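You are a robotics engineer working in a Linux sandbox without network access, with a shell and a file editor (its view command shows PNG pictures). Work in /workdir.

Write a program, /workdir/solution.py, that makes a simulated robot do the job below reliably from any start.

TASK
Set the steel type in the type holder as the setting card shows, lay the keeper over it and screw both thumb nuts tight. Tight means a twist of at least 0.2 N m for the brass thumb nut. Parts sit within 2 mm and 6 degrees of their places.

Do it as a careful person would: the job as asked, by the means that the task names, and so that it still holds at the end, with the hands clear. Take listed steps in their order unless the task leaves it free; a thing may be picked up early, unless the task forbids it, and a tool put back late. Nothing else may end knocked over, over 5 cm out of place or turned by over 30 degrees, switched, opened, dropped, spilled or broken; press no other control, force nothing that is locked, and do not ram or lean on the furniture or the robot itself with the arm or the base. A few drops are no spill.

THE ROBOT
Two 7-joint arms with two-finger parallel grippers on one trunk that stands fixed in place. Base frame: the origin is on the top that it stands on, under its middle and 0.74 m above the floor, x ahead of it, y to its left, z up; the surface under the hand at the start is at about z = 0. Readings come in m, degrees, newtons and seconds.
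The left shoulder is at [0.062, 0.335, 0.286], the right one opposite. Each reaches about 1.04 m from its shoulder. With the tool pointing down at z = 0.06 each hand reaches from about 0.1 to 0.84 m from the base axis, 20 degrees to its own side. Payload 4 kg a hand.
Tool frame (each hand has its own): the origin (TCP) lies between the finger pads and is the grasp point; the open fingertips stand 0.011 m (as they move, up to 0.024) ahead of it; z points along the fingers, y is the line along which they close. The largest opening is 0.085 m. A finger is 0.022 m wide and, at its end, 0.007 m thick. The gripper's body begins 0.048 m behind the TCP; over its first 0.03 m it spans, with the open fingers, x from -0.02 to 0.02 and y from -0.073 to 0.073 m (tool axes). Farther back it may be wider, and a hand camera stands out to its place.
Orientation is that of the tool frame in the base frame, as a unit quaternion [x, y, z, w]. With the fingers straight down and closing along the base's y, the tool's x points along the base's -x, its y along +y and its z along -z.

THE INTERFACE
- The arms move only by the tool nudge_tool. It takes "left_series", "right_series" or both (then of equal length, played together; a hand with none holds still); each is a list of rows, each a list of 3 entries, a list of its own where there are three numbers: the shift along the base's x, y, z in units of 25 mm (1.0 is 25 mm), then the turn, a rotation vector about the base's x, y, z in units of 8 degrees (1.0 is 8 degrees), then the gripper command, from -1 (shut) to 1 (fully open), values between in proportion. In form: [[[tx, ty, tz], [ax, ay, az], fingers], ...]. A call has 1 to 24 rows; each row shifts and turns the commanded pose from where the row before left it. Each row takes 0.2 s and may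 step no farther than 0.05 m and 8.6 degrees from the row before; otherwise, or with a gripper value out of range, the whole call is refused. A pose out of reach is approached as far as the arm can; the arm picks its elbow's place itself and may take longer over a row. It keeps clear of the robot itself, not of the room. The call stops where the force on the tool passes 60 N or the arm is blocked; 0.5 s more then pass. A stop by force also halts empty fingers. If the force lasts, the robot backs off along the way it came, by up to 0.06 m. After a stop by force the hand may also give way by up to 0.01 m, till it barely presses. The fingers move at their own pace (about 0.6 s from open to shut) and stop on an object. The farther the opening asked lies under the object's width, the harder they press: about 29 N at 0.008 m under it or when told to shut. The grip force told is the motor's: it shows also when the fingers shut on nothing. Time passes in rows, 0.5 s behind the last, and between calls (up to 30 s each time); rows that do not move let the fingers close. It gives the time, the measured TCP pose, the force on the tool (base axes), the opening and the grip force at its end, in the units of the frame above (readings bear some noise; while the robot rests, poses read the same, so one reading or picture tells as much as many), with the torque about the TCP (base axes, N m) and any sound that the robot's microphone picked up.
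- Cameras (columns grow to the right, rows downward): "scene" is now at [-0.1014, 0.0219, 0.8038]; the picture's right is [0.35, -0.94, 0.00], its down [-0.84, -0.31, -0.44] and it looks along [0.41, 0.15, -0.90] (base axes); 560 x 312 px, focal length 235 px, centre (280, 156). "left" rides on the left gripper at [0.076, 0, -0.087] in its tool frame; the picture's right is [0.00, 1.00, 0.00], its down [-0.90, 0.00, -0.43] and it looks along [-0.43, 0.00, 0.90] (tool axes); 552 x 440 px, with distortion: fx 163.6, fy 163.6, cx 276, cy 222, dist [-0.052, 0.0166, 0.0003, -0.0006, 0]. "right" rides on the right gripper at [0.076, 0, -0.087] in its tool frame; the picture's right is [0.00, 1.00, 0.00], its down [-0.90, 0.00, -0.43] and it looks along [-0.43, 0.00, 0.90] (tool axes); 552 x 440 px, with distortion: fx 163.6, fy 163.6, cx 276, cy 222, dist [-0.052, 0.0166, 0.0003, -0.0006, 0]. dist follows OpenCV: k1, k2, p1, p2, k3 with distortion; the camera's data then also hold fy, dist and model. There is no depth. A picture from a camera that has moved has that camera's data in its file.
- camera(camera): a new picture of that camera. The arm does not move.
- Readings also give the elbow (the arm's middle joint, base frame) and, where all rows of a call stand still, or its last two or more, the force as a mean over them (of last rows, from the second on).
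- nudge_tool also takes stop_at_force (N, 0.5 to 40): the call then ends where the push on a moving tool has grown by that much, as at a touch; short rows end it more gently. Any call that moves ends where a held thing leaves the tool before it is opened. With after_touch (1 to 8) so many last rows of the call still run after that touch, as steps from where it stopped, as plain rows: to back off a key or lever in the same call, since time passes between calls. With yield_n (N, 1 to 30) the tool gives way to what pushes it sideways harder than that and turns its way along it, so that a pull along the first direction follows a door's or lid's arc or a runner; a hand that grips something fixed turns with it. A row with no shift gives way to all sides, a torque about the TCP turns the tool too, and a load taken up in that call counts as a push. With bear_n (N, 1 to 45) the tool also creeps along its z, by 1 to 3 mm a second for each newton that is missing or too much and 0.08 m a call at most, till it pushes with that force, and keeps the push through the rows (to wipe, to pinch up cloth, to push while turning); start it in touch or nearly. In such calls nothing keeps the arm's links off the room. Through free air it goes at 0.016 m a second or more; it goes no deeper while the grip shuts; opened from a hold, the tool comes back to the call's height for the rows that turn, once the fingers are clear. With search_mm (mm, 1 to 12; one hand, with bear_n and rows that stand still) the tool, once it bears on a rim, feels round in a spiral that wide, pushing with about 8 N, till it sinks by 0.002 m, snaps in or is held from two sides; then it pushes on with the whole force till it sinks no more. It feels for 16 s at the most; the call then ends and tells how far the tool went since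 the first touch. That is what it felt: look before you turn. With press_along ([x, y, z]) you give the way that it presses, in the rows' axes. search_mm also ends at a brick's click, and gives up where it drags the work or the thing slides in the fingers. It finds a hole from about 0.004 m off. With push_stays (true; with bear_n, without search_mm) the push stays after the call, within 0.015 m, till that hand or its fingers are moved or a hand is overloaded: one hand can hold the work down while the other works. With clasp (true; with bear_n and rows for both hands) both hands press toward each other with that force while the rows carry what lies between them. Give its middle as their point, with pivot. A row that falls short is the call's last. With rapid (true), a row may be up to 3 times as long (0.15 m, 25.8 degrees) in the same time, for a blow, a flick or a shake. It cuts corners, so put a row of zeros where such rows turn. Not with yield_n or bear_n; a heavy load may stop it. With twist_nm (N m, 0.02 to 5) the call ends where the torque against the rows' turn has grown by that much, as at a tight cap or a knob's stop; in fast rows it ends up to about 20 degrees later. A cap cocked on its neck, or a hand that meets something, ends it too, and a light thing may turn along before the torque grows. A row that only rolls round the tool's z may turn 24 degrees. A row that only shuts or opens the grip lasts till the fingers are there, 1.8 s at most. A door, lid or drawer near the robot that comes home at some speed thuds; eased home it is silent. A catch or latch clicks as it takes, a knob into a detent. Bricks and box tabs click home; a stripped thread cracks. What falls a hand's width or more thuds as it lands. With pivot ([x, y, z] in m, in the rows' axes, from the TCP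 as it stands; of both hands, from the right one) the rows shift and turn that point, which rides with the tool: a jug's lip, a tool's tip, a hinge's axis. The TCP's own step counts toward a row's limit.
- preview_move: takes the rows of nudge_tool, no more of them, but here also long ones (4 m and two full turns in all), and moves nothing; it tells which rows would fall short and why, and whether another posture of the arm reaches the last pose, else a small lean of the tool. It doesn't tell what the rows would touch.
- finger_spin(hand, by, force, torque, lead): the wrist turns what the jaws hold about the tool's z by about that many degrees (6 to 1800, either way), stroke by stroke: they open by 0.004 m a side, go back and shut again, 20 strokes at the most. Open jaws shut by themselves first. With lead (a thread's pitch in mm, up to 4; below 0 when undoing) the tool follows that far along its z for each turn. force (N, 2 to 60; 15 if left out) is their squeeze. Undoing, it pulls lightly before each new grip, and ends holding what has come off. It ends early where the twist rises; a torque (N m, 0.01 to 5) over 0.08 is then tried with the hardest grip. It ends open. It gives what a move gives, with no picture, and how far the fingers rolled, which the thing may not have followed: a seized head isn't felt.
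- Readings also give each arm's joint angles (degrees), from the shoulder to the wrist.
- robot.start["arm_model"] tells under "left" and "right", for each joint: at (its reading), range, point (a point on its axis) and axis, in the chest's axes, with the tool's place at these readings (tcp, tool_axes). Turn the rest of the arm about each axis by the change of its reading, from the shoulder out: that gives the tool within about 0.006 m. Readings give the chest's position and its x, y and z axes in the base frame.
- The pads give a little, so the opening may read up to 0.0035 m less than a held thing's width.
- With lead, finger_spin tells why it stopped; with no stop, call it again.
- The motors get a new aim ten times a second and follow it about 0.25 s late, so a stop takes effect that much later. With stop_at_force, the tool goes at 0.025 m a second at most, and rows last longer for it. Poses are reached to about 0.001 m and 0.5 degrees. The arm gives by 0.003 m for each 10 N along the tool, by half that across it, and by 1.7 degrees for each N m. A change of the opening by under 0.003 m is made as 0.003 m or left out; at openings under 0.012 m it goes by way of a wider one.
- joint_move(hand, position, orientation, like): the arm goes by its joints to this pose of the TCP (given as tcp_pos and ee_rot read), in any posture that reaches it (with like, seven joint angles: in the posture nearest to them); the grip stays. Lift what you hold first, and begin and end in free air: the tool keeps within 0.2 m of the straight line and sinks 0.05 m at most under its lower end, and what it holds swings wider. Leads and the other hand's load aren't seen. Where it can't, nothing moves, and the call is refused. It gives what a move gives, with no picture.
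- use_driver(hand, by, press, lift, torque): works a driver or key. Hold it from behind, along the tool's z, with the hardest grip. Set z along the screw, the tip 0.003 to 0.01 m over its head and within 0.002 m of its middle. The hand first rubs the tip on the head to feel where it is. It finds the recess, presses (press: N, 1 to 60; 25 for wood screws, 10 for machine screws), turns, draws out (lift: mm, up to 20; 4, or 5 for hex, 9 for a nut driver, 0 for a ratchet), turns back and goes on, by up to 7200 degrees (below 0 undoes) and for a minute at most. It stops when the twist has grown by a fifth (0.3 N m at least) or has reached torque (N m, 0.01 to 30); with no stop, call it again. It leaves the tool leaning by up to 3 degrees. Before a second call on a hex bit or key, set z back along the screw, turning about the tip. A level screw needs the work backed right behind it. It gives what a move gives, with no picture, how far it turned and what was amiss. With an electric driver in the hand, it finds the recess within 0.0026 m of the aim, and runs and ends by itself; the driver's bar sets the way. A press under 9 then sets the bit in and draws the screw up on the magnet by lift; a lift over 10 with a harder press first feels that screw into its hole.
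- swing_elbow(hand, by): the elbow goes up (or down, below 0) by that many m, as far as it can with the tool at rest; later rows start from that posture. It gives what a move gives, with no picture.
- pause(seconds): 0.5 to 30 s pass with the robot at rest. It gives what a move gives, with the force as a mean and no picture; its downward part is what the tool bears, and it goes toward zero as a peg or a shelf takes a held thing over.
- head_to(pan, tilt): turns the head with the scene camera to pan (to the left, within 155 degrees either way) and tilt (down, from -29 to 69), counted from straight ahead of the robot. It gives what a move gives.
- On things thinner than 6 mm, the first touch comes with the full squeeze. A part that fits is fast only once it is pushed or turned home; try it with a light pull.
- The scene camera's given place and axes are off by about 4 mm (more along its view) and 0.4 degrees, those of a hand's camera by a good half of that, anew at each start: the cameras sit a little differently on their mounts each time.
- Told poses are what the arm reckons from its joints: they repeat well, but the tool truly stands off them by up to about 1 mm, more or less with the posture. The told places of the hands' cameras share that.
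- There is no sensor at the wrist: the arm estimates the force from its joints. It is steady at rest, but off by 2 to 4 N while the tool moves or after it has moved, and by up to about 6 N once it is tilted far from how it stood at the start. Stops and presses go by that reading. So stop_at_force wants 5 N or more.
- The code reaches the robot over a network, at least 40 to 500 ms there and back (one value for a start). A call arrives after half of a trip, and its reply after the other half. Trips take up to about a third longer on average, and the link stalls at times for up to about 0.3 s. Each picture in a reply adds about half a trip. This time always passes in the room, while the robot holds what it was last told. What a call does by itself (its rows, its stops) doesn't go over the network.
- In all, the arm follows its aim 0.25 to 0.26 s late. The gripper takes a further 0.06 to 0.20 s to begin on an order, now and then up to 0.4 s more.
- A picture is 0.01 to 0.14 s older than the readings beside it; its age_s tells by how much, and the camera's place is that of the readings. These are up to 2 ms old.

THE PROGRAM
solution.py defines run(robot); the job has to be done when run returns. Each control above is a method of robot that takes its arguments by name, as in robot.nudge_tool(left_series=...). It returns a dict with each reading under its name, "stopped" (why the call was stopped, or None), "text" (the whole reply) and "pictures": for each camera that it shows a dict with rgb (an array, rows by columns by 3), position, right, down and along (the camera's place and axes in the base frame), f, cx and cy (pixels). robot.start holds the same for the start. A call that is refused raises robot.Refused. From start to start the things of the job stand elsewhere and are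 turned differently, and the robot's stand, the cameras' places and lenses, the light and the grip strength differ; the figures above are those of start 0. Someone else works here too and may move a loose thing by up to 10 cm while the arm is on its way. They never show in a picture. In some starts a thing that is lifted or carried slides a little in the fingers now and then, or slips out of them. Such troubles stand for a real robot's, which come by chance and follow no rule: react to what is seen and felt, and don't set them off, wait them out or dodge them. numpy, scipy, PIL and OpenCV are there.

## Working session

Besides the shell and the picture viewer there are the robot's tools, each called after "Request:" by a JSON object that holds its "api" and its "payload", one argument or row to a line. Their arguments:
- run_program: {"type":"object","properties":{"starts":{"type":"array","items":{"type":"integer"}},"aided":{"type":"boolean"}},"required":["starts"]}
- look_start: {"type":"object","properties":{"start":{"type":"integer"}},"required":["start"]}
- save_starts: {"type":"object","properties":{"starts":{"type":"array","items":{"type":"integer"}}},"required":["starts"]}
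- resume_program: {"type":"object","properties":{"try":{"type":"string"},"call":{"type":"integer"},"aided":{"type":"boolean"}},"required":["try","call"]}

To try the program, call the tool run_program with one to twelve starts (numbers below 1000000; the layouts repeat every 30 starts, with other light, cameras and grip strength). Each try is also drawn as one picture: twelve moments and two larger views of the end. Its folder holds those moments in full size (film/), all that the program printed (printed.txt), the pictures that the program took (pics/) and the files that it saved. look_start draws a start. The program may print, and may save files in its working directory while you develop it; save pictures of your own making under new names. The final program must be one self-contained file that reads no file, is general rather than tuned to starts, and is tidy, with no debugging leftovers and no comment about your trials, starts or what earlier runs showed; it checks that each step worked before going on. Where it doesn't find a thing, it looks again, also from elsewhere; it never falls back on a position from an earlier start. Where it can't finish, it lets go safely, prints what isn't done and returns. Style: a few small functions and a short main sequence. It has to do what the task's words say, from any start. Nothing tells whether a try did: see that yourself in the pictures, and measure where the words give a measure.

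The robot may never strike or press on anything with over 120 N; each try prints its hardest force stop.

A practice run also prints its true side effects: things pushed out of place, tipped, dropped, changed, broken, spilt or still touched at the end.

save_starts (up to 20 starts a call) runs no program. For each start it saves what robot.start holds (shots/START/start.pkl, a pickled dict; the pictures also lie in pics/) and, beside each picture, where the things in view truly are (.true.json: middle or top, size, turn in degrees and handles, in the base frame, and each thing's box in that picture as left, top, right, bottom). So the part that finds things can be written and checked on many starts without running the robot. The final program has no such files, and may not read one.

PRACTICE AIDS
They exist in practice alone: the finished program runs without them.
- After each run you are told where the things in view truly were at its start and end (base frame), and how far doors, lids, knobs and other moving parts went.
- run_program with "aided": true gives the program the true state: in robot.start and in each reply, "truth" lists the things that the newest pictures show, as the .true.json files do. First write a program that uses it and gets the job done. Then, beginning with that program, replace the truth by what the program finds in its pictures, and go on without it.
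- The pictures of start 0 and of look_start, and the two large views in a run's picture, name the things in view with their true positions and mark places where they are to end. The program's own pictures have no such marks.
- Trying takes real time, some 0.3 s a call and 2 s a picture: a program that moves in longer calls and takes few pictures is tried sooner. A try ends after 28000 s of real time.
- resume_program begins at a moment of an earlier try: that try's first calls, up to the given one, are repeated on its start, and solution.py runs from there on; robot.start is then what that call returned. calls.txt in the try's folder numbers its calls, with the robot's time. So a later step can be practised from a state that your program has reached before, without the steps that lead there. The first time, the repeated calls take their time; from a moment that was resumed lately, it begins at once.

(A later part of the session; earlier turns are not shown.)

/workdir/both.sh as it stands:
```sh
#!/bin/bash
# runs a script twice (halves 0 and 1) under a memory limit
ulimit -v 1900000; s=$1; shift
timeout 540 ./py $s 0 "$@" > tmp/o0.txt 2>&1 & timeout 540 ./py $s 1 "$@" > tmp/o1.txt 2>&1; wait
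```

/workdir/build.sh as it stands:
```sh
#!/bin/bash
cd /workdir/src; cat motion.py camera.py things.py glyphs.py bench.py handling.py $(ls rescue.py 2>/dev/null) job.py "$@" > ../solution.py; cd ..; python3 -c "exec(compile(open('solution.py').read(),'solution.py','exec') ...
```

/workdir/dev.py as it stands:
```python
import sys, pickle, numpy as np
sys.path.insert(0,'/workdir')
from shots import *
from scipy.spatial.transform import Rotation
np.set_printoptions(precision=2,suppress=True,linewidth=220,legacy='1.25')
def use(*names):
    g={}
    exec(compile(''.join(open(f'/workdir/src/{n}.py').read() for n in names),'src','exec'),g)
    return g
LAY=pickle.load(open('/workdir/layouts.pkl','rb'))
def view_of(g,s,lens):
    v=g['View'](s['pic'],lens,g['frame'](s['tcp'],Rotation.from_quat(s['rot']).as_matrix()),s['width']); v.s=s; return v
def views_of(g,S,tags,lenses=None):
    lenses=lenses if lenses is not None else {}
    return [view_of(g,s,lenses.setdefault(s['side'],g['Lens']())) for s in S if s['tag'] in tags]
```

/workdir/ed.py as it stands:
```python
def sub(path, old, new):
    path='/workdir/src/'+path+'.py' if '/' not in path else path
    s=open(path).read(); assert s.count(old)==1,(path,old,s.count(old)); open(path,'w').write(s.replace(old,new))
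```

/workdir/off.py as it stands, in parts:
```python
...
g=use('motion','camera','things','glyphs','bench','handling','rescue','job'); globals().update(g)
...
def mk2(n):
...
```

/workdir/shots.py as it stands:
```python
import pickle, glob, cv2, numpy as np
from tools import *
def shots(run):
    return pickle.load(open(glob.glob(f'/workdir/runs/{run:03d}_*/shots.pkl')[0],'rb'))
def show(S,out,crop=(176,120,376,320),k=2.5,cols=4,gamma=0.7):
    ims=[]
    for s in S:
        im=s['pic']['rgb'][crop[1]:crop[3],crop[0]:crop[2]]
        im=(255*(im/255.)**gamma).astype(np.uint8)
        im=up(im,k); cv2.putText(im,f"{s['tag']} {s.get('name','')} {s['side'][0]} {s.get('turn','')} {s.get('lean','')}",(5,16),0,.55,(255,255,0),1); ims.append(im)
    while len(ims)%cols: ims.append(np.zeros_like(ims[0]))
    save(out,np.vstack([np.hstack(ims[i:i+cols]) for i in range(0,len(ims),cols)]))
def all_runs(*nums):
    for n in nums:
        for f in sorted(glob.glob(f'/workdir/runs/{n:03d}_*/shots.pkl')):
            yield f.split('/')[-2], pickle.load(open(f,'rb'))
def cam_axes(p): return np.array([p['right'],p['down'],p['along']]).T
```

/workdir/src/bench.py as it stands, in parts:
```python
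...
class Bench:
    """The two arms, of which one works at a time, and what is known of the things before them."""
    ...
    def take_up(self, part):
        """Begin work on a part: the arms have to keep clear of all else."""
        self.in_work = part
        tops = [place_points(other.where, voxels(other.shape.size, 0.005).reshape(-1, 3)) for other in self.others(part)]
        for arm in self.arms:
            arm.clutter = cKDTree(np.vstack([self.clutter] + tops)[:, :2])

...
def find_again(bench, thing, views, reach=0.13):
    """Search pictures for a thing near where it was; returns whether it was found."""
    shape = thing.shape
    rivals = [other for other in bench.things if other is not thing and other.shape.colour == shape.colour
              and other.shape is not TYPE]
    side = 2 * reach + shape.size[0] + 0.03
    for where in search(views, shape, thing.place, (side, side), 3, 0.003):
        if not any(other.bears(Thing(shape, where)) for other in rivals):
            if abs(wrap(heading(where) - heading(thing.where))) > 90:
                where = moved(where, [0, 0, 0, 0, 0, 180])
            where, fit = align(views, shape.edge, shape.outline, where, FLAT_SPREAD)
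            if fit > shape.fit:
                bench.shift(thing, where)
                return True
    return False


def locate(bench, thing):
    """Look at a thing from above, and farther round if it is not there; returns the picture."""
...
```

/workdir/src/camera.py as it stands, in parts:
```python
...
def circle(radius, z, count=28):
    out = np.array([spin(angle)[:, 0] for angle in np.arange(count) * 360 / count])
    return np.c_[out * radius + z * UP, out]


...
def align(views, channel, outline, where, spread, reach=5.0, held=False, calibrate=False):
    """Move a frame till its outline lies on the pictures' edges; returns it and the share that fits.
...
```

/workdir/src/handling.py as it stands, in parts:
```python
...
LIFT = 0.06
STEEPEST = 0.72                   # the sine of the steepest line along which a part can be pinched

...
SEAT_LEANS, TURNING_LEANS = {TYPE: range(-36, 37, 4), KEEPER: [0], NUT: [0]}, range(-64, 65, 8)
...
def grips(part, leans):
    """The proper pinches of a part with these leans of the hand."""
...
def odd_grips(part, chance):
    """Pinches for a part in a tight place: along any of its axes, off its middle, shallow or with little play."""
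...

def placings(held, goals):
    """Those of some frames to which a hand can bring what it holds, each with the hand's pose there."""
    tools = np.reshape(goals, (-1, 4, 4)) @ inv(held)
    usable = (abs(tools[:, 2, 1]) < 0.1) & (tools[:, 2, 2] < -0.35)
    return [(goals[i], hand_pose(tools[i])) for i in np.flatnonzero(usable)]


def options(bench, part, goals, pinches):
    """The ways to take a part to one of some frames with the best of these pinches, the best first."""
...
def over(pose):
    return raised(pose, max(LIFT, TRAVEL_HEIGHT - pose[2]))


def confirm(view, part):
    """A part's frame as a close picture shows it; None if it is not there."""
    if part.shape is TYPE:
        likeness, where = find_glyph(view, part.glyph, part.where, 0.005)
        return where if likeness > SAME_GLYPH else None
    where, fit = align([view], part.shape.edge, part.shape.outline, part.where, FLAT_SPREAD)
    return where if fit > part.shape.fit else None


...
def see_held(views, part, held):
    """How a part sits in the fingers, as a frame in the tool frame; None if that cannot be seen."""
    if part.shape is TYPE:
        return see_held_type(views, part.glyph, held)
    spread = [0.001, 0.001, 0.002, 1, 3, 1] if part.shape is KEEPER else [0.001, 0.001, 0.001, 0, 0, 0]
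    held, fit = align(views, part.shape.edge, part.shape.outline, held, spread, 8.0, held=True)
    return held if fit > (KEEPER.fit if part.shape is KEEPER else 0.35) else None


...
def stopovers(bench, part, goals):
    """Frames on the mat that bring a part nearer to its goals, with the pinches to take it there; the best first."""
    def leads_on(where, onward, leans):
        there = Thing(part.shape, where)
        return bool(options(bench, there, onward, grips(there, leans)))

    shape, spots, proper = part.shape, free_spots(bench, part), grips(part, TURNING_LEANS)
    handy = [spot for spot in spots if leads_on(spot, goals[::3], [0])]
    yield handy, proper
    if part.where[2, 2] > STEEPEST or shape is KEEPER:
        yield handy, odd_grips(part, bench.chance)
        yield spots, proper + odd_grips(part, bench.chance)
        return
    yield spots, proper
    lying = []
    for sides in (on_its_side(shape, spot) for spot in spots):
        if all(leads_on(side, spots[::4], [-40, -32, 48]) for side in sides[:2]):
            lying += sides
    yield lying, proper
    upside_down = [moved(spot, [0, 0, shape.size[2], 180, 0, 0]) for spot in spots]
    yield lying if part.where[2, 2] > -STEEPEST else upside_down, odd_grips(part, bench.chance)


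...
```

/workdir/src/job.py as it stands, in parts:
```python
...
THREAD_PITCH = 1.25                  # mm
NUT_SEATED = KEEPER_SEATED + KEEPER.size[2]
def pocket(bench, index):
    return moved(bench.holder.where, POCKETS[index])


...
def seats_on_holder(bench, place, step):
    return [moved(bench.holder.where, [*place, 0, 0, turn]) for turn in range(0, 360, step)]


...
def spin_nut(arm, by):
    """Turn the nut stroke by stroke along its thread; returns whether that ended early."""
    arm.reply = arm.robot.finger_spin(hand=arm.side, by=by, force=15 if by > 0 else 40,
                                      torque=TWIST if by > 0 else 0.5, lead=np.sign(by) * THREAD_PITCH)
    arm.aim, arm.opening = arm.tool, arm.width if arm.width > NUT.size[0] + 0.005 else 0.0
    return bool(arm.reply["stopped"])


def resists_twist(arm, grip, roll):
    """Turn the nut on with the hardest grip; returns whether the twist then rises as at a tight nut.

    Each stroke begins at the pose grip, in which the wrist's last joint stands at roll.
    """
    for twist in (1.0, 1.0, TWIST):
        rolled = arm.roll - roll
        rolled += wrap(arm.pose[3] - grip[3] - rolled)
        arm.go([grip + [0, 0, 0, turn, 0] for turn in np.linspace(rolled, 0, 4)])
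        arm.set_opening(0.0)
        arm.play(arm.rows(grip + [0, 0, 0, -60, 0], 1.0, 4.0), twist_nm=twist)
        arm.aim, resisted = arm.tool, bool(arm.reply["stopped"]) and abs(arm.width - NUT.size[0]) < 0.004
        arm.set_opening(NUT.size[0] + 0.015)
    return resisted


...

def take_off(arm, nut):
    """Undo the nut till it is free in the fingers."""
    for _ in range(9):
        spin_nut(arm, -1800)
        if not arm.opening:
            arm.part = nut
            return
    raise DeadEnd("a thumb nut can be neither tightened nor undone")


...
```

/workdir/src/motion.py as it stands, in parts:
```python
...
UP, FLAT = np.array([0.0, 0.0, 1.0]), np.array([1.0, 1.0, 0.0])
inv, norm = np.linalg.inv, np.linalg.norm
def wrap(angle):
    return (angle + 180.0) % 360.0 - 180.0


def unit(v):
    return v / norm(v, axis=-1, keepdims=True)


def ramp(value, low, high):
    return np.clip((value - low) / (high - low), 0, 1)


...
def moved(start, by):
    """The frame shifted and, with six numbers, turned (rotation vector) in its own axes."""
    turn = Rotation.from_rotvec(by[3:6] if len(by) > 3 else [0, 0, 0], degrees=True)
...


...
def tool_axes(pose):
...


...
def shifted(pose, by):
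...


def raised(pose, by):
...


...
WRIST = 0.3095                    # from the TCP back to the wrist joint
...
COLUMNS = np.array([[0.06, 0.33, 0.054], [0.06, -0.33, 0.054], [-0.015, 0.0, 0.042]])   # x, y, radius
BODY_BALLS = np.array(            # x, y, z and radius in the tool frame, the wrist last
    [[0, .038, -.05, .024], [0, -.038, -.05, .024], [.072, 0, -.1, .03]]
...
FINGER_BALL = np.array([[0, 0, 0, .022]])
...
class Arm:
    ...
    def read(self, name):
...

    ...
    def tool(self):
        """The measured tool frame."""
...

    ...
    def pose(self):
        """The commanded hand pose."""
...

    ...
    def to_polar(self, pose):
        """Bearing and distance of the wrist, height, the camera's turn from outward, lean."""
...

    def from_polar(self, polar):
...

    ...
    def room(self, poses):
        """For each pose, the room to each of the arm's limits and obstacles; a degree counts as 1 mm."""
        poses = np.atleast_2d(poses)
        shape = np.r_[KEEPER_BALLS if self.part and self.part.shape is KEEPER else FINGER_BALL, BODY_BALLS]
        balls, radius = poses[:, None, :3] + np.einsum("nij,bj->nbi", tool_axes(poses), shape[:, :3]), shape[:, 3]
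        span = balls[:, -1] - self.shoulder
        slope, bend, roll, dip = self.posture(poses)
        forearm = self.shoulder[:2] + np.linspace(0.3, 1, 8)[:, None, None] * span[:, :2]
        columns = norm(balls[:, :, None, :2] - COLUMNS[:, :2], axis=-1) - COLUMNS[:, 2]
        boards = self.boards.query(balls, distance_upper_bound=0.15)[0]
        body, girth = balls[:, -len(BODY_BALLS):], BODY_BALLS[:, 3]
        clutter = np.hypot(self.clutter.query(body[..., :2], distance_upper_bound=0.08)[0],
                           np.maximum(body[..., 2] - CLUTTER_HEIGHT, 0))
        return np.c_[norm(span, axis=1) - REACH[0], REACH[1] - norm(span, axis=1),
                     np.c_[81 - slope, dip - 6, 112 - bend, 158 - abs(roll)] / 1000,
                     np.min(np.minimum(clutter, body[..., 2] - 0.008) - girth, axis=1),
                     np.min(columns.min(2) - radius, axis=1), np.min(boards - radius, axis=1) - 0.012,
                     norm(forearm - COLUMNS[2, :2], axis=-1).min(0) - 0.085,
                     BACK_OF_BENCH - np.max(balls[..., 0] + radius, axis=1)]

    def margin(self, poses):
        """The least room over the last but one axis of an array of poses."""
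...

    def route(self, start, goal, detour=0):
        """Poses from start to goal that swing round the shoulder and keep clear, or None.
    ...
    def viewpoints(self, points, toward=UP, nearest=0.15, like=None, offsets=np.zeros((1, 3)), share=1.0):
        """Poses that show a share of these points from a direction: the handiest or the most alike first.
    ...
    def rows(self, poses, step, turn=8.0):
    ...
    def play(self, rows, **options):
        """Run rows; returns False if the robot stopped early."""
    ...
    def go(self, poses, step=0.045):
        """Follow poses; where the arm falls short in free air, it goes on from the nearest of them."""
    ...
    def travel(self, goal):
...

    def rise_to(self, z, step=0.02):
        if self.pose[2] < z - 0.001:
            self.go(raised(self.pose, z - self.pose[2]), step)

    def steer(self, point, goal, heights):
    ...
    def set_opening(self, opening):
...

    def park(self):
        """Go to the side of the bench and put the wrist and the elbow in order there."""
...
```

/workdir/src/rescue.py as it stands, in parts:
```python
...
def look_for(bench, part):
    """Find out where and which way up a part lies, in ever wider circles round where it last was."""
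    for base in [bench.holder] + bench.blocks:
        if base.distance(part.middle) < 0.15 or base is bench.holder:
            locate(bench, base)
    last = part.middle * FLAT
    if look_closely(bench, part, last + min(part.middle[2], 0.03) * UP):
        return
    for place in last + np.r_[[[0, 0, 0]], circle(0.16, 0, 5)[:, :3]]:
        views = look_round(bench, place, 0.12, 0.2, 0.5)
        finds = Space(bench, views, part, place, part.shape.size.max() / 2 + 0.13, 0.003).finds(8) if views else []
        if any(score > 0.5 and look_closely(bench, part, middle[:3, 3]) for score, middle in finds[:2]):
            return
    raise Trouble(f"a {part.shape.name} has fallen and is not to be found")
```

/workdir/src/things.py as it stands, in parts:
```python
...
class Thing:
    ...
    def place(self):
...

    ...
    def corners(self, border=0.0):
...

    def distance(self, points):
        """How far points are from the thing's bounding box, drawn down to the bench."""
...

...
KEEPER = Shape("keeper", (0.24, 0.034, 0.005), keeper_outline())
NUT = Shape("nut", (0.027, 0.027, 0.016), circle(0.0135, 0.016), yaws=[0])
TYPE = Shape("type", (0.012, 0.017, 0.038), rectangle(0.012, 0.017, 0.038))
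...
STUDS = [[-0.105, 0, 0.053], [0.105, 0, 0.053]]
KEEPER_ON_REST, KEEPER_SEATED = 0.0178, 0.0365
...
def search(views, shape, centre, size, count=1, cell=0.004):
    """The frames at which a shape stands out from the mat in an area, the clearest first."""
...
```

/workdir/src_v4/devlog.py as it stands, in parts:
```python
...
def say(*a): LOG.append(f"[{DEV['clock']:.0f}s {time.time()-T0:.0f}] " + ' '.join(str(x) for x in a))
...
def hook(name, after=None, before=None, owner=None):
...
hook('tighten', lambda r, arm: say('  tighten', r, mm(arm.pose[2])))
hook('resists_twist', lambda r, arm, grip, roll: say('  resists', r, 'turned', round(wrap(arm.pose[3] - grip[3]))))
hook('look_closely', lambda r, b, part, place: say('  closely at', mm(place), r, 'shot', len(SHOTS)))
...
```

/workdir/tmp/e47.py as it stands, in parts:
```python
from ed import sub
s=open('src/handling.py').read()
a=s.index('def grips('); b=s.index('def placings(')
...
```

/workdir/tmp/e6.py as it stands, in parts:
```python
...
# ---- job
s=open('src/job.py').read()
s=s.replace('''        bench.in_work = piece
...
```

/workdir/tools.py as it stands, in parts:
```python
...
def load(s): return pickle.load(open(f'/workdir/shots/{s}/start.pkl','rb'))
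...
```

```bash
cd /workdir && cat > tmp/e1.py <<'EOF'
from ed import sub
sub('job', '''    """Turn the nut stroke by stroke along its thread; returns whether that ended early."""''',
 '''    """Turn the nut stroke by stroke along its thread; returns how far, and whether the twist ended that."""''')
sub('job', '''    return bool(arm.reply["stopped"])
''', '''    return float(arm.reply["fingers rolled"]), bool(arm.reply["stopped"])
''')
s=open('src/job.py').read()
a=s.index('def resists_twist'); b=s.index('def take_off')
s=s[:a]+'''def wring(arm, grip, roll):
    """Give the nut two strokes with the hardest grip, which slips only well above the twist asked for.

    The strokes begin and end at the pose grip, in which the wrist's last joint stands at roll.
    """
    rolled = arm.roll - roll
    rolled += wrap(arm.pose[3] - grip[3] - rolled)
    arm.go([grip + [0, 0, 0, turn, 0] for turn in np.linspace(rolled, 0, 4)])
    for _ in range(2):
        arm.set_opening(0.0)
        arm.play(arm.rows(grip + [0, 0, 0, -60, 0], 1.0, 4.0), twist_nm=1.0)
        arm.aim = arm.tool
        arm.set_opening(NUT.size[0] + 0.015)
        arm.go(grip)


def tighten(arm):
    """Spin the nut in the fingers down its stud; returns whether it came tight on the keeper."""
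    to_go, roll, wrung = arm.load_height - NUT_SEATED, arm.roll, False
    seated, arm.part = raised(arm.pose, arm.tool[2, 3] - arm.pose[2] - to_go), None
    for _ in range(10):
        turned_by, stopped = spin_nut(arm, 1080 if to_go > 0.001 else 360)
        to_go -= turned_by / 360 * THREAD_PITCH / 1000
        if (stopped and to_go > 0.004) or to_go < -0.005:
            break
        if stopped and wrung and turned_by < 45:
            return True
        wrung = stopped
        if stopped:
            wring(arm, seated, roll)
    return False


'''+s[b:]
open('src/job.py','w').write(s)
sub('devlog', "hook('resists_twist', lambda r, arm, grip, roll: say('  resists', r, 'turned', round(wrap(arm.pose[3] - grip[3]))))", "hook('wring', lambda r, arm, grip, roll: say('  wrung'))")
sub('bench', '''    rivals = [other for other in bench.things if other is not thing and other.shape.colour == shape.colour
              and other.shape is not TYPE]''', '''    rivals = [other for other in bench.things if other is not thing and other.shape.colour == shape.colour
              and other.shape is not TYPE and other.upright]''')
sub('rescue', '''        if base.distance(part.middle) < 0.15 or base is bench.holder:
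            locate(bench, base)
''', '''        if base.distance(part.middle) < 0.15 or base is bench.holder:
            with suppress(Trouble):       # the part may hide it
                locate(bench, base)
''')
sub('handling', "    return where if fit > part.shape.fit else None", "    return where if fit > FAINT_FIT else None")
sub('handling', '''    held, fit = align(views, part.shape.edge, part.shape.outline, held, spread, 8.0, held=True)
    return held if fit > (KEEPER.fit if part.shape is KEEPER else 0.35) else None''',
'''    seen, fit = align(views, part.shape.edge, part.shape.outline, held, spread, 8.0, held=True)
    if part.shape is NUT:         # the pads centre it, even where it is too dark to be seen
        return seen if fit > FAINT_FIT else held
    return seen if fit > KEEPER.fit else None''')
sub('handling', '''STEEPEST = 0.72 ''', '''FAINT_FIT = 0.35                  # how much must be seen of the outline of brass that mirrors the dark gripper
STEEPEST = 0.72 ''')
sub('motion', '''        columns = norm(balls[:, :, None, :2] - COLUMNS[:, :2], axis=-1) - COLUMNS[:, 2]
''', '''        columns = norm(balls[:, :, None, :2] - COLUMNS[:, :2], axis=-1) - COLUMNS[:, 2]
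        columns[..., :2] -= SHOULDER_BULGE * ramp(balls[..., 2:], 0.13, 0.21)
''')
sub('motion', '''BODY_BALLS = np''', '''SHOULDER_BULGE = 0.038            # how much wider an arm is than the column that bears it
BODY_BALLS = np''')
sub('motion', '''        if self.pose[2] < z - 0.001:
            self.go(raised(self.pose, z - self.pose[2]), step)
''', '''        """Lift the hand straight up or, where the arm cannot do that, toward its own shoulder."""
        if self.pose[2] < z - 0.001 and not self.play(self.rows(raised(self.pose, z - self.pose[2]), step)):
            inward = 0.03 * unit((self.shoulder - self.pose[:3]) * FLAT) * (self.pose[2] > 0.07)
            self.go(shifted(self.pose, inward + (z - self.pose[2]) * UP), step)
''')
sub('handling', '''def placings(held, goals):''', '''def rail_grips(keeper):
    """Pinches of one of the keeper's two rails, with a finger in the slot between them."""
    return [way._replace(pick=shifted(way.pick, tool_axes(way.pick) @ [0, aside, -0.0023]), width=0.01, opening=0.016)
            for way in grips(keeper, [-16, 0, 16]) for aside in (-0.012, 0.012)]


def placings(held, goals):''')
sub('handling', '''        yield spots, proper + odd_grips(part, bench.chance)
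        return''', '''        yield spots, proper + odd_grips(part, bench.chance) + (rail_grips(part) if shape is KEEPER else [])
        return''')
EOF
./py tmp/e1.py; cat tmp/t30.py | head -30
```

```text
exec(open('tmp/t27.py').read().split("if __name__")[0])
def mk2(n):
    b,line=mk(n)
    under = moved(b.keeper.where, -KEEPER_ON_REST * UP)
    b.rest = [Thing(REST_PLATE, under)] + [Thing(REST_BAR, moved(under, [x, 0, 0])) for x in (-0.07, 0.07)]
    pts=[place_points(t.where, voxels(t.shape.size,.005).reshape(-1,3)) for t in b.things+b.rest]
    edge=lattice(*AREA,.005).reshape(-1,3)+MIDDLE
    b.clutter=np.vstack(pts+[edge[(edge[:,0]>.6)|(edge[:,0]<.12)]])
    return b,line
if __name__=='__main__':
  for n in (0,3,5,11,22,26):
    b,line=mk2(n); out=[]; t0=time.time()
    for i,p in enumerate(line):
        b.take_up(p)
        w=options(b,p,[pocket(b,i)],SEAT_LEANS[TYPE])
        out.append(f"{w[0].arm.side[0]}{'F' if w[0].width>.015 else 'S'}{w[0].pick[4]:.0f}/{w[0].place[4]:.0f}:{len(w)}" if w else 'NONE')
    print(n,' '.join(out),f'{time.time()-t0:.1f}'); t0=time.time()
    b.take_up(b.keeper); w=options(b,b.keeper,seats_on_holder(b,KEEPER_SEATED*UP,180),[0]); print('  keeper',len(w), w and (w[0].arm.side,w[0].pick,w[0].place,w[0].cost))
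    for nut in b.nuts:
        b.take_up(nut)
        for stud in STUDS:
            w=options(b,nut,seats_on_holder(b,stud,20),[0]); print('  nut',len(w), w and (w[0].arm.side,w[0].pick,w[0].place,round(w[0].cost)),f'{time.time()-t0:.1f}'); t0=time.time()
            if not w:
                for spots in stopovers(b,nut,seats_on_holder(b,stud,20)):
                    w=options(b,nut,spots,TURNING_LEANS); print('     stop',len(spots),len(w),w and (w[0].arm.side,w[0].pick,w[0].place),f'{time.time()-t0:.1f}'); t0=time.time()
                    if w: break
```

```bash
cd /workdir && cat > tmp/t31.py <<'EOF'
from off import *
half=int(sys.argv[1])
for n in range(half,30,2):
    res=[]
    for bulge in (0,0.038):
        g['SHOULDER_BULGE']=bulge
        b,line=mk2(n); out=''
        for i,p in enumerate(line):
            b.take_up(p); w=options(b,p,[pocket(b,i)],grips(p,SEAT_LEANS[TYPE]))
            out+=(w[0].arm.side[0] if w[0].width>.015 else w[0].arm.side[0].upper())+str(int(max(abs(w[0].pick[4]),abs(w[0].place[4]))//8)) if w else '--'
            p.where=pocket(b,i)
        b.take_up(b.keeper); w=options(b,b.keeper,seats_on_holder(b,KEEPER_SEATED*UP,180),grips(b.keeper,[0])); out+=f' k{len(w)} n'
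        b.keeper.where=moved(b.holder.where,KEEPER_SEATED*UP)
        for nut in b.nuts:
            b.take_up(nut)
            for stud in STUDS: out+=f" {len(options(b,nut,seats_on_holder(b,stud,20),grips(nut,[0])))}"
        res.append(out)
    print(n,res[0],'' if res[0]==res[1] else '-> '+res[1],flush=True)
EOF
grep -n "def use" -A12 dev.py; ./both.sh tmp/t31.py; sort -n tmp/o0.txt tmp/o1.txt
```

```text
6:def use(*names):
7-    g={}
8-    exec(compile(''.join(open(f'/workdir/src/{n}.py').read() for n in names),'src','exec'),g)
9-    return g
10-LAY=pickle.load(open('/workdir/layouts.pkl','rb'))
11-def view_of(g,s,lens):
12-    v=g['View'](s['pic'],lens,g['frame'](s['tcp'],Rotation.from_quat(s['rot']).as_matrix()),s['width']); v.s=s; return v
13-def views_of(g,S,tags,lenses=None):
14-    lenses=lenses if lenses is not None else {}
15-    return [view_of(g,s,lenses.setdefault(s['side'],g['Lens']())) for s in S if s['tag'] in tags]
0 r3L3r0r0l1L2r0r0r0l0 k6 n 0 244 244 506 -> r3L3r0r0l1L2r0r0r0l0 k6 n 0 244 168 506
1 l0r0l0l1l0l0l1l2l2l0 k18 n 506 260 244 0 
2 r0r2r0l0r2r1r0l0l0r0 k18 n 0 246 244 490 -> R2L3r0l0r2L3r0l0l0r0 k18 n 0 246 244 490
3 l0l0R3R3l0l0l3R3R3l0 k3 n 244 86 0 0 -> l0l0R3R3l0l0l3R3R3l0 k3 n 244 0 0 0
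4 r0r2r0l0l0r1r0l0l0l2 k18 n 244 504 244 490 
5 r0r1l0l0r2r0l0l0l0r0 k15 n 258 520 258 504 
6 R1r1r0l1r1r0l0l0l0r0 k15 n 0 246 258 518 -> R4L3r0r2r1R3l0l0r2r0 k15 n 0 246 20 518
7 r0r2l0l0l0r1r0l0l0r1 k18 n 244 504 258 520 
8 R2L3l0l0l0L4l0l0l0r1 k18 n 0 246 258 518 -> R3L3l0l0l0L4l0l0l0r0 k18 n 0 246 258 518
9 R2r1l1l1r1r0l0l0l0r0 k18 n 0 260 258 518 -> L4L3l1l1r1R3l0l0l0r0 k18 n 0 260 20 518
10 r0r2r0l0l0r1r0l0l0r1 k15 n 258 506 258 518 
11 r2L3r0r0L2L3r0r0r0l0 k6 n 0 0 244 506 -> L3L3r0r0L2L3r0r0r0l0 k6 n 0 0 168 506
12 r0r2l0l0l3r0l0l0l0l1 k15 n 180 339 258 520 
13 l0r0l1l2l0l0l1r1l2l0 k18 n 504 246 216 0 
14 r0r2l0l0r1r1l0l0l0r0 k15 n 0 246 258 504 
15 R0r1l1l1r1r0l0l0l0r0 k18 n 0 260 258 504 -> R3L3l1r2r1R2l0l0r3r0 k18 n 0 260 20 504
16 r1r3r0l0l0r1l0l0l0l0 k15 n 258 520 258 504 
17 r0r1l0l0r1r0l0l0l0r0 k15 n 0 246 258 504 -> r0r1l0l0r1r0l0l0l1r0 k15 n 0 246 258 504
18 r1r3r0r0r3r2r0r0r0r2 k3 n 0 244 258 506 -> L3L3r0r0r3L3r0r0r0r2 k3 n 0 244 178 506
19 r0r2r0l0l0r1l0l0l0r0 k18 n 0 246 258 504 
20 r0r2r0l0l1r1r0l0l0r2 k24 n 0 258 260 506 
21 r2L3r0r0L2r3r0r0r0L2 k3 n 0 260 232 464 -> L3L3r0r0L2L3r0r0r0L2 k3 n 0 260 158 464
22 l0r0l2r0l0l0l1l2R2l0 k18 n 520 260 244 0 -> l0r0R3r0l0l0l1l2R2l0 k18 n 520 260 244 0
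23 r0r2r0r0l0r1r0l0l0r1 k18 n 0 246 244 506 
24 R2r2r0l1r2L4r0l0l0r0 k18 n 244 504 258 504 -> R3L3r0l1r2L4r0l0l0r0 k18 n 16 504 20 504
25 r1r3r0l0l0r1r0r0l0r1 k24 n 0 260 260 520 -> r0r3r0l0l0r1r0r0l0r1 k24 n 0 260 260 520
26 r0r2r0l1r2R0r0l0l0r0 k15 n 0 0 258 504 -> L3L3r0l1r2L3r0l0l0r0 k15 n 0 0 20 504
27 R0r1r0r0r1r0r0r0l0r0 k18 n 258 506 258 506 -> R2L3r0r0r1R2r0r0l0r0 k18 n 258 506 258 506
28 r0r2r0r0r2r0r0r0l0r1 k24 n 0 258 244 490 
29 l4l4r0r0r2L4r0l0l0r1 k24 n 0 258 246 490 -> l4l4r0r0l1L4r0l0l0r0 k24 n 0 258 246 490
```

```bash
cd /workdir && cat > src/probe.py <<'EOF'

SHOULDER_BULGE = 0.0
def run(robot):
    b = Bench(robot); out = []; rng = np.random.default_rng(int(robot.start['left_tcp_pos'][0] * 1e4))
    for arm in b.arms: arm.rise_to(0.31, 0.04)
    for arm in b.arms: arm.park()
    for arm, other in (b.arms, b.arms[::-1]):
        print(other.side, 'parked', other.read('joint angles'), other.read('elbow'))
        s = -arm.sign
        arm.travel(arm.from_polar(arm.to_polar(np.array([0.33, s * 0.12, 0.12, 0, 0])) * [1, 1, 1, 0, 1]))
        n = 0
        while n < 350:
            pose = np.array([rng.uniform(.08, .36), s * rng.uniform(.08, .55), rng.choice([.05, .11, .2]), rng.uniform(-180, 180), rng.uniform(-36, 36)])
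            room = arm.room(pose)[0]
            if np.delete(room, 7).min() < 0.003 or not -0.02 < room[7] < 0.06: continue
            way = arm.route(arm.pose, pose)
            if way is None: continue
            way = way[np.unique(np.linspace(0, len(way) - 1, 12).round().astype(int))]
            try: text = robot.preview_move(**{f"{arm.side}_series": arm.rows(way, 10.0, 360.0)})['text']
            except robot.Refused: continue
            out.append((arm.side, pose, way, text)); n += 1
        arm.park()
    pickle.dump(out, open('probe.pkl', 'wb'))
EOF
./build.sh devlog.py probe.py
```

```text
1827 solution.py
```

Request:
{"api": "run_program", "payload": {
  "starts": [4],
  "aided": true
}}

```text
start 4: the program ran to its end; ended at 161 s after 723 calls; force stops 0; side effects: none; picture: runs/036_start4/film.png
truly, at the start (base frame, m): figure seven type middle [0.194, 0.456, 0.025], turned -69.0 degrees; dash type middle [0.217, 0.396, 0.025], turned -69.0 degrees; letter k type middle [0.229, 0.366, 0.025], turned -69.0 degrees; figure two type middle [0.256, 0.463, 0.025], turned -69.0 degrees; letter p type middle [0.279, 0.403, 0.025], turned -69.0 degrees; figure three type middle [0.149, -0.084, 0.025], turned -105.0 degrees; figure five type middle [0.141, -0.115, 0.025], turned -105.0 degrees; letter l type middle [0.133, -0.146, 0.025], turned -105.0 degrees; figure seven type middle [0.212, -0.084, 0.025], turned -105.0 degrees; figure four type middle [0.195, -0.146, 0.025], turned -105.0 degrees; type keeper middle [0.386, 0.159, 0.02], turned -87.0 degrees; brass thumb nut middle [0.305, 0.305, 0.008], turned -67.0 degrees; brass thumb nut middle [0.379, -0.081, 0.008], turned -97.0 degrees; keeper rest middle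 [0.386, 0.159, 0.009], turned -87.0 degrees; type holder middle [0.245, 0.13, 0.027], turned -90.0 degrees; letter f type middle [0.203, -0.115, 0.025], turned -105.0 degrees
truly, at the end (base frame, m): figure seven type middle [0.194, 0.456, 0.025], turned -69.0 degrees; dash type middle [0.217, 0.396, 0.025], turned -69.0 degrees; letter k type middle [0.229, 0.366, 0.025], turned -69.0 degrees; figure two type middle [0.256, 0.463, 0.025], turned -69.0 degrees; letter p type middle [0.279, 0.403, 0.025], turned -69.0 degrees; figure three type middle [0.149, -0.084, 0.025], turned -105.0 degrees; figure five type middle [0.141, -0.115, 0.025], turned -105.0 degrees; letter l type middle [0.133, -0.146, 0.025], turned -105.0 degrees; figure seven type middle [0.212, -0.084, 0.025], turned -105.0 degrees; figure four type middle [0.195, -0.146, 0.025], turned -105.0 degrees; type keeper middle [0.386, 0.159, 0.02], turned -87.0 degrees; brass thumb nut middle [0.305, 0.305, 0.008], turned -67.0 degrees; brass thumb nut middle [0.379, -0.081, 0.008], turned -97.0 degrees; outer plate middle [0.212, -0.807, 0.02], turned -90.0 degrees; push-on clip middle [0.267, -0.807, 0.019], turned -90.0 degrees; outer plate middle [0.322, -0.807, 0.02], turned -90.0 degrees
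right parked [-53.4  16.4  29.1  88.2  -7.9  77.5   8.5] [ 0.13 -0.43  0.69]
left parked [-52.2  16.6  31.2  88.3  -8.8  77.6   9.4] [0.13 0.43 0.69]
```

```bash
cd /workdir && cat > tmp/p1.py <<'EOF'
from off import *
import re,collections,cv2
D=pickle.load(open('runs/036_start4/probe.pkl','rb')); b,_=mk2(4); A={a.side:a for a in b.arms}
g['SHOULDER_BULGE']=0
C=collections.Counter(); rows=[]
for side,pose,way,text in D:
    m=re.search(r'fall short: row ([\d, ]+) \((.*)\)',text)
    short=[int(x) for x in m[1].split(',')] if m else []
    why=re.search(r'row \d+: ([^;]*)',m[2])[1] if m else 'ok'
    last=len(way) in short; C[why,last]+=1
    rows.append((side,pose,why,last,A[side].room(pose)[0][7]))
for k,v in C.items(): print(k,v)
print(D[3][3][:400])
for lo in np.arange(-.02,.06,.01):
    r=[x for x in rows if lo<=x[4]<lo+.01]; print(f'{lo:.2f}',len(r),sum(x[3] and 'other arm' in x[2] for x in r),sum(x[3] for x in r))
pickle.dump(rows,open('tmp/probe_rows.pkl','wb'))
im=np.full((500,1000,3),255,np.uint8)
for side,pose,why,last,room in rows:
    s=1 if side=='right' else -1
    w=pose[:3]-WRIST*tool_axes(pose)[:,2]
    col=(0,160,0) if not last else (0,0,255) if 'other arm' in why else (255,0,0)
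    cv2.circle(im,(int(250-(w[1]*s-.33)*900+500*(s<0)),int(350-(w[0]-.06)*900)),3,col,-1)
for o in (250,750):
    for r in (.099,.137): cv2.circle(im,(o,350),int(r*900),(0,0,0),1)
cv2.imwrite('tmp/v.png',im)
EOF
./py tmp/p1.py
```

```text
('ok', False) 504
('the arm would meet the other arm', True) 111
("the arm would meet the robot's body", True) 84
("the arm would meet the robot's body", False) 1
every row is in reach
-0.02 73 48 69
-0.01 75 29 63
0.00 79 24 42
0.01 91 10 18
0.02 90 0 0
0.03 98 0 3
0.04 92 0 0
0.05 102 0 0
```

View /workdir/tmp/v.png

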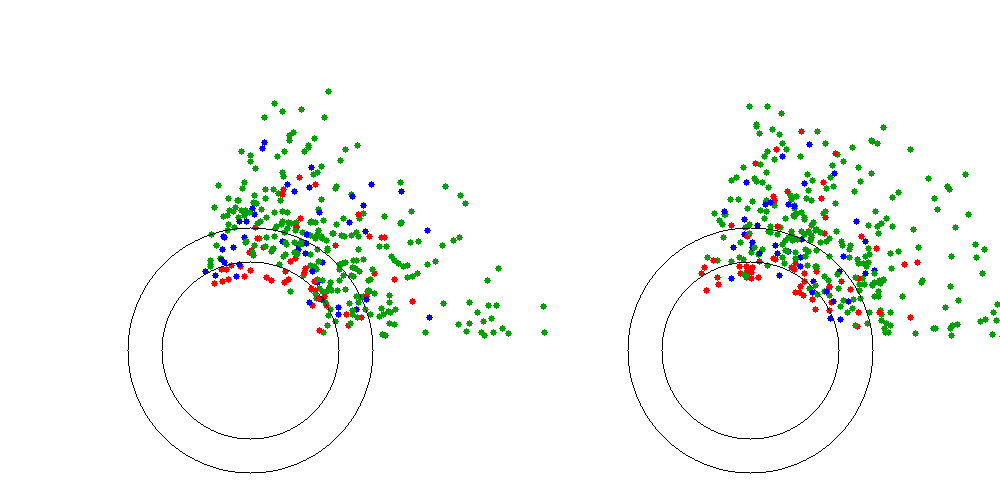

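```bash
cd /workdir && cat > tmp/p2.py <<'EOF'
from off import *
rows=pickle.load(open('tmp/probe_rows.pkl','rb'))
P=np.array([r[1] for r in rows]); bad=np.array([r[3] for r in rows])
shape=np.r_[FINGER_BALL,BODY_BALLS]
balls=P[:,None,:3]+np.einsum('nij,bj->nbi',tool_axes(P),shape[:,:3])
d=(norm(balls[:,:,None,:2]-COLUMNS[:2,:2],axis=-1)-COLUMNS[:2,2]).min(2)-shape[:,3]
def score(e): 
    m=(d-e).min(1); return 3*np.sum(bad&(m>0))+np.sum(~bad&(m<=0)),np.sum(bad&(m>0)),np.sum(~bad&(m<=0))
for u in np.arange(0,.026,.004): print(round(u,3),score(np.full(9,u)))
e=np.full(9,.012)
for _ in range(4):
    for i in range(9):
        c=np.arange(-.01,.035,.001); s=[score(np.r_[e[:i],x,e[i+1:]])[0] for x in c]; e[i]=np.mean(c[np.array(s)==min(s)][-1:])
print(np.round(e*1e3),score(e))
m=(d-e).min(1)
for k in np.flatnonzero(bad&(m>0)): print(rows[k][0],np.round(P[k],2),rows[k][2],round(m[k],3),(d-e)[k].argmin())
EOF
./py tmp/p2.py
```

```text
0.0 (205, 63, 16)
0.004 (166, 46, 28)
0.008 (135, 32, 39)
0.012 (105, 15, 60)
0.016 (113, 7, 92)
0.02 (128, 3, 119)
0.024 (160, 3, 151)
[-4. 18. 20.  8. 15. 17. 16. 14. -0.] (58, 7, 37)
left [   0.3    -0.31    0.05 -153.69   32.48] the arm would meet the other arm 0.006 8
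left [  0.16  -0.24   0.2  122.43   7.38] the arm would meet the other arm 0.001 1
left [  0.31  -0.35   0.05  12.92 -33.35] the arm would meet the other arm 0.002 8
left [   0.16   -0.45    0.05 -128.09  -27.33] the arm would meet the robot's body 0.013 2
right [  0.15   0.5    0.11 108.7  -33.51] the arm would meet the robot's body 0.022 6
right [  0.25   0.27   0.2  146.2   18.88] the arm would meet the other arm 0.009 8
right [  0.2    0.39   0.11  95.17 -27.32] the arm would meet the robot's body 0.015 1
```

```bash
cd /workdir && cat > tmp/e1.py <<'EOF'
from ed import sub
sub('motion', '''        columns[..., :2] -= SHOULDER_BULGE * ramp(balls[..., 2:], 0.13, 0.21)
''', '''        columns[:, -len(BODY_BALLS):, :2] -= SHOULDER_GAP
''')
sub('motion', '''SHOULDER_BULGE = 0.038            # how much wider an arm is than the column that bears it
''', '''SHOULDER_GAP = 0.015              # how far the robot keeps a hand from the shoulders and their columns
''')
EOF
./py tmp/e1.py; sed -i "s/(0,0.038)/(0,0.015)/; s/SHOULDER_BULGE/SHOULDER_GAP/" tmp/t31.py; ./both.sh tmp/t31.py; sort -n tmp/o0.txt tmp/o1.txt | grep -e "->"
```

```text
2 r0r2r0l0r2r1r0l0l0r0 k18 n 0 246 244 490 -> R1r2r0l0r2r1r0l0l0r0 k18 n 0 246 244 490
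3 l0l0R3R3l0l0l3R3R3l0 k3 n 244 86 0 0 -> l0l0R3R3l0l0l3R3R3l0 k3 n 244 64 0 0
6 R1r1r0l1r1r0l0l0l0r0 k15 n 0 246 258 518 -> R3L3r0l1r1R2l0l0r2r0 k15 n 0 246 96 518
9 R2r1l1l1r1r0l0l0l0r0 k18 n 0 260 258 518 -> R3L3l1l1r1R3l0l0l0r0 k18 n 0 260 96 518
11 r2L3r0r0L2L3r0r0r0l0 k6 n 0 0 244 506 -> L3L3r0r0L2L3r0r0r0l0 k6 n 0 0 244 506
15 R0r1l1l1r1r0l0l0l0r0 k18 n 0 260 258 504 -> R1r1l1l1r1R1l0l0l0r0 k18 n 0 260 96 504
18 r1r3r0r0r3r2r0r0r0r2 k3 n 0 244 258 506 -> L3L3r0r0r3L3r0r0r0r2 k3 n 0 244 258 506
21 r2L3r0r0L2r3r0r0r0L2 k3 n 0 260 232 464 -> L3L3r0r0L2L3r0r0r0L2 k3 n 0 260 232 464
24 R2r2r0l1r2L4r0l0l0r0 k18 n 244 504 258 504 -> R3L3r0l1r2L4r0l0l0r0 k18 n 94 504 96 504
26 r0r2r0l1r2R0r0l0l0r0 k15 n 0 0 258 504 -> R0r1r0l1r2R0r0l0l0r0 k15 n 0 0 96 504
27 R0r1r0r0r1r0r0r0l0r0 k18 n 258 506 258 506 -> R1r1r0r0r1R1r0r0l0r0 k18 n 258 506 258 506
```

```bash
cd /workdir && cat > tmp/e1.py <<'EOF'
from ed import sub
sub('motion', "        columns[:, -len(BODY_BALLS):, :2] -= SHOULDER_GAP\n", "        columns[:, -len(BODY_BALLS):, :2] -= gap\n")
sub('motion', "    def room(self, poses):", "    def room(self, poses, gap=SHOULDER_GAP):")
sub('motion', "    def margin(self, poses):", "    def margin(self, poses, gap=SHOULDER_GAP):")
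sub('motion', "self.room(poses.reshape(-1, 5)).reshape", "self.room(poses.reshape(-1, 5), gap).reshape")
sub('motion', "SHOULDER_GAP = 0.015              # how far the robot keeps a hand from the shoulders and their columns", "SHOULDER_GAP = 0.018              # how far a hand keeps from the shoulders, unless it has to work there")
sub('handling', "zip(ways, arm.margin(poses), rolls)", "zip(ways, arm.margin(poses, 0.0), rolls)")
sub('handling', "if arm.margin([place, over(place)]) > 0 and", "if arm.margin([place, over(place)], 0.0) > 0 and")
EOF
./py tmp/e1.py; cat > tmp/t32.py <<'EOF'
from off import *
half=int(sys.argv[1])
for n in range(half,30,2):
    b,line=mk2(n); out=[]
    def aim_pairs(arm,base,place):
        middles = arm.viewpoints(base.corners(0.006), UP, 0.13, place, np.linspace(-0.108, 0.108, 7)[:, None] * base.where[:3, 0], share=0.5)
        pairs = [[shifted(middle, side * tool_axes(middle)[:, 1]) for side in (-0.04, 0.04)] for middle in middles[:200]]
        pairs=[p for p in pairs if arm.margin(p)>0]
        return f"{len(pairs)}:{abs(wrap(pairs[0][0][3]-place[3])):.0f}" if pairs else 'NONE'
    def check(p,goals,leans,base):
        b.take_up(p); w=options(b,p,goals,grips(p,leans))
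        if not w: return '--'
        w=w[0]; arm=w.arm; arm.part=p; r=aim_pairs(arm,base,w.place); ok=arm.route(over(w.pick),over(w.place)) is not None; arm.part=None
        return r+('' if ok else 'NOROUTE')
    for i,p in enumerate(line):
        out.append(check(p,[pocket(b,i)],SEAT_LEANS[TYPE],b.holder)); p.where=pocket(b,i)
    out.append('k'+check(b.keeper,seats_on_holder(b,KEEPER_SEATED*UP,180),[0],b.holder)); b.keeper.where=moved(b.holder.where,KEEPER_SEATED*UP)
    for nut in b.nuts:
        for stud in STUDS: out.append(check(nut,seats_on_holder(b,stud,20),[0],b.keeper))
    print(n,*out,flush=True)
EOF
./both.sh tmp/t32.py; sort -n tmp/o0.txt tmp/o1.txt
```

```text
0 200:0 138:0 199:0 199:0 159:0 139:0 199:0 199:0 199:0 157:0 k199:0 -- 143:0 164:0 165:0
1 200:0 179:0 200:0 200:0 200:0 200:0 200:0 200:0 200:0 200:0 k200:0 183:0 186:0 184:0 --
2 200:0 200:0 200:0 190:0 200:0 200:0 200:0 190:0 190:0 200:0 k200:0 -- 178:0 200:0 200:0
3 163:0 155:0 174:15 174:15 163:0 163:0 174:0 172:15 172:15 163:0 k163:0 131:0 168:0 -- --
4 200:0 200:0 200:0 190:0 189:0 200:0 200:0 190:0 190:0 192:0 k200:0 200:0 200:0 200:0 200:0
5 200:0 200:0 190:0 190:0 200:0 200:0 190:0 190:0 190:0 200:0 k200:0 200:0 200:0 200:0 200:0
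6 172:0 196:0 192:0 188:0 196:0 194:0 188:0 188:0 188:0 194:0 k194:0 -- 174:0 200:0 200:0
7 200:0 200:0 190:0 190:0 175:0 200:0 200:0 190:0 190:0 200:0 k200:0 200:0 200:0 200:0 200:0
8 196:0 183:0 190:0 190:0 175:0 182:0 190:0 190:0 190:0 200:0 k200:0 -- 178:0 200:0 200:0
9 171:0 196:0 188:0 188:0 196:0 194:0 188:0 188:0 188:0 194:0 k194:0 -- 174:0 200:0 200:0
10 200:0 200:0 200:0 190:0 175:0 200:0 200:0 190:0 190:0 200:0 k200:0 200:0 176:0 200:0 200:0
11 200:0 138:0 199:0 199:0 139:0 138:0 199:0 199:0 199:0 147:0 k199:0 -- -- 164:0 165:0
12 200:0 200:0 190:0 190:0 192:0 200:0 190:0 190:0 190:0 192:0 k200:0 200:0 200:0 200:0 176:0
13 200:0 179:0 200:0 200:0 200:0 200:0 200:0 180:0 200:0 200:0 k200:0 183:0 186:0 186:0 --
14 200:0 200:0 190:0 190:0 200:0 200:0 190:0 190:0 190:0 200:0 k200:0 -- 178:0 200:0 200:0
15 167:0 196:0 188:0 188:0 196:0 194:0 188:0 188:0 188:0 194:0 k194:0 -- 174:0 200:0 200:0
16 200:0 200:0 200:0 190:0 190:0 200:0 190:0 190:0 190:0 190:0 k200:0 200:0 200:0 200:0 200:0
17 200:0 200:0 190:0 190:0 200:0 200:0 190:0 190:0 190:0 200:0 k200:0 -- 181:0 200:0 200:0
18 199:0 200:0 199:0 199:0 200:0 199:0 199:0 199:0 199:0 199:0 k199:0 -- 143:0 164:0 165:0
19 200:0 200:0 200:0 190:0 190:0 200:0 190:0 190:0 190:0 200:0 k200:0 -- 178:0 200:0 200:0
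20 200:0 200:0 200:0 178:0 167:0 200:0 200:0 178:0 178:0 200:0 k200:0 -- 188:0 189:0 195:0
21 200:0 138:0 199:0 199:0 139:0 200:0 199:0 199:0 199:0 139:0 k199:0 -- 143:0 164:0 165:0
22 200:0 179:0 200:0 169:0 200:0 200:0 200:0 200:0 171:0 200:0 k200:0 183:0 186:0 186:0 --
23 200:0 200:0 200:0 200:0 190:0 200:0 200:0 190:0 190:0 200:0 k200:0 -- 176:0 200:0 200:0
24 171:0 198:0 192:0 188:0 198:0 177:0 194:0 188:0 188:0 195:0 k194:0 200:0 200:0 200:0 200:0
25 200:0 200:0 200:0 178:0 174:0 200:0 200:0 200:0 178:0 200:0 k200:0 -- 189:0 189:0 195:0
26 194:0 198:0 192:0 188:0 198:0 170:0 194:0 188:0 188:0 195:0 k194:0 -- -- 200:0 200:0
27 192:0 200:0 200:0 200:0 200:0 200:0 200:0 200:0 190:0 200:0 k200:0 200:0 178:0 200:0 176:0
28 200:0 200:0 200:0 200:0 200:0 200:0 200:0 200:0 178:0 200:0 k200:0 -- 188:0 189:0 195:0
29 157:0 157:0 200:0 200:0 200:0 193:0 200:0 178:0 178:0 200:0 k200:0 -- 189:0 189:0 195:0
```

```bash
cd /workdir && cat > src/nuttest.py <<'EOF'

def choose_type(bench): pass
def set_line(bench): pass
hook('spin_nut', lambda r, arm, by: say('   spun', r, [k for k in arm.reply if not k.startswith(('left_', 'right_'))]))
EOF
./build.sh devlog.py nuttest.py; awk 'length>120' solution.py | grep -v "say(\|hook(\|DEV\|SHOTS" | cut -c1-140
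```

```text
1808 solution.py
    def __init__(self, name, size, outline, colour="golden", edge="yellow", yaws=range(-180, 0, 3), least=0.55, fit=0.52):
    return frame(thing.middle, Rotation.align_vectors([onto], [direction])[0].as_matrix()) @ frame(-thing.middle) @ thing.where
    head = cv2.filter2D(np.pad(np.ones_like(glyph), [(1, 1), (5, 5)]), -1, soft / soft.sum(), borderType=cv2.BORDER_CONSTANT)
        tops = [place_points(other.where, voxels(other.shape.size, 0.005).reshape(-1, 3)) for other in self.others(part)]
    TYPE: [(turn, 0.008, 0.012, 0.009, 18) if turn % 180 else (turn, 0.018, 0.017, 0.015, 0) for turn in range(0, 360, 90)],
        if under_pads.any() and np.ptp(y[under_pads]) > np.ptp(y) - 0.0005 and finger_points(pose, width)[:, 2].min() > 0:
    others = [other for other in bench.others(bench.in_work) if other is not part and other.distance(part.middle) < reach]
    places = sorted(lattice(0.48, 1.2, 0.04).reshape(-1, 3) + MIDDLE, key=lambda place: norm(place - bench.holder.place))
                np.r_[box_border(0.012, 0.017, 0, 0.028), box_border(0.012, 0.0126, 0.028, 0.038, [1]), label_border()]),
        inside = frames[:, None, :3, 3] + (self.solid.filling - self.size * UP / 2) @ frames[:, :3, :3].transpose(0, 2, 1)
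            dim, bright = (view.project(point[which, row] + side * (0.001 + blur) * way[which, row]) for side in (-1, 1))
        """Improve guesses of the shape's middle frame by ever smaller random changes; returns the best with its score."""
            for way in Rotation.from_euler("ZX", [[turn, flip] for turn in range(0, 360, 90) for flip in (0, 180)], True):
                score, found = self.fit(frame(middle[:3, 3], axes @ way.as_matrix())[None], np.geomspace(.006, .0003, 10), level)
    return f"{t['name']} err {mm(d[:2] if shape is HOLDER else d)} yaw {wrap(heading(where) - t.get('yaw', 0)):.1f} tilt {t.get('tilt')}"
```

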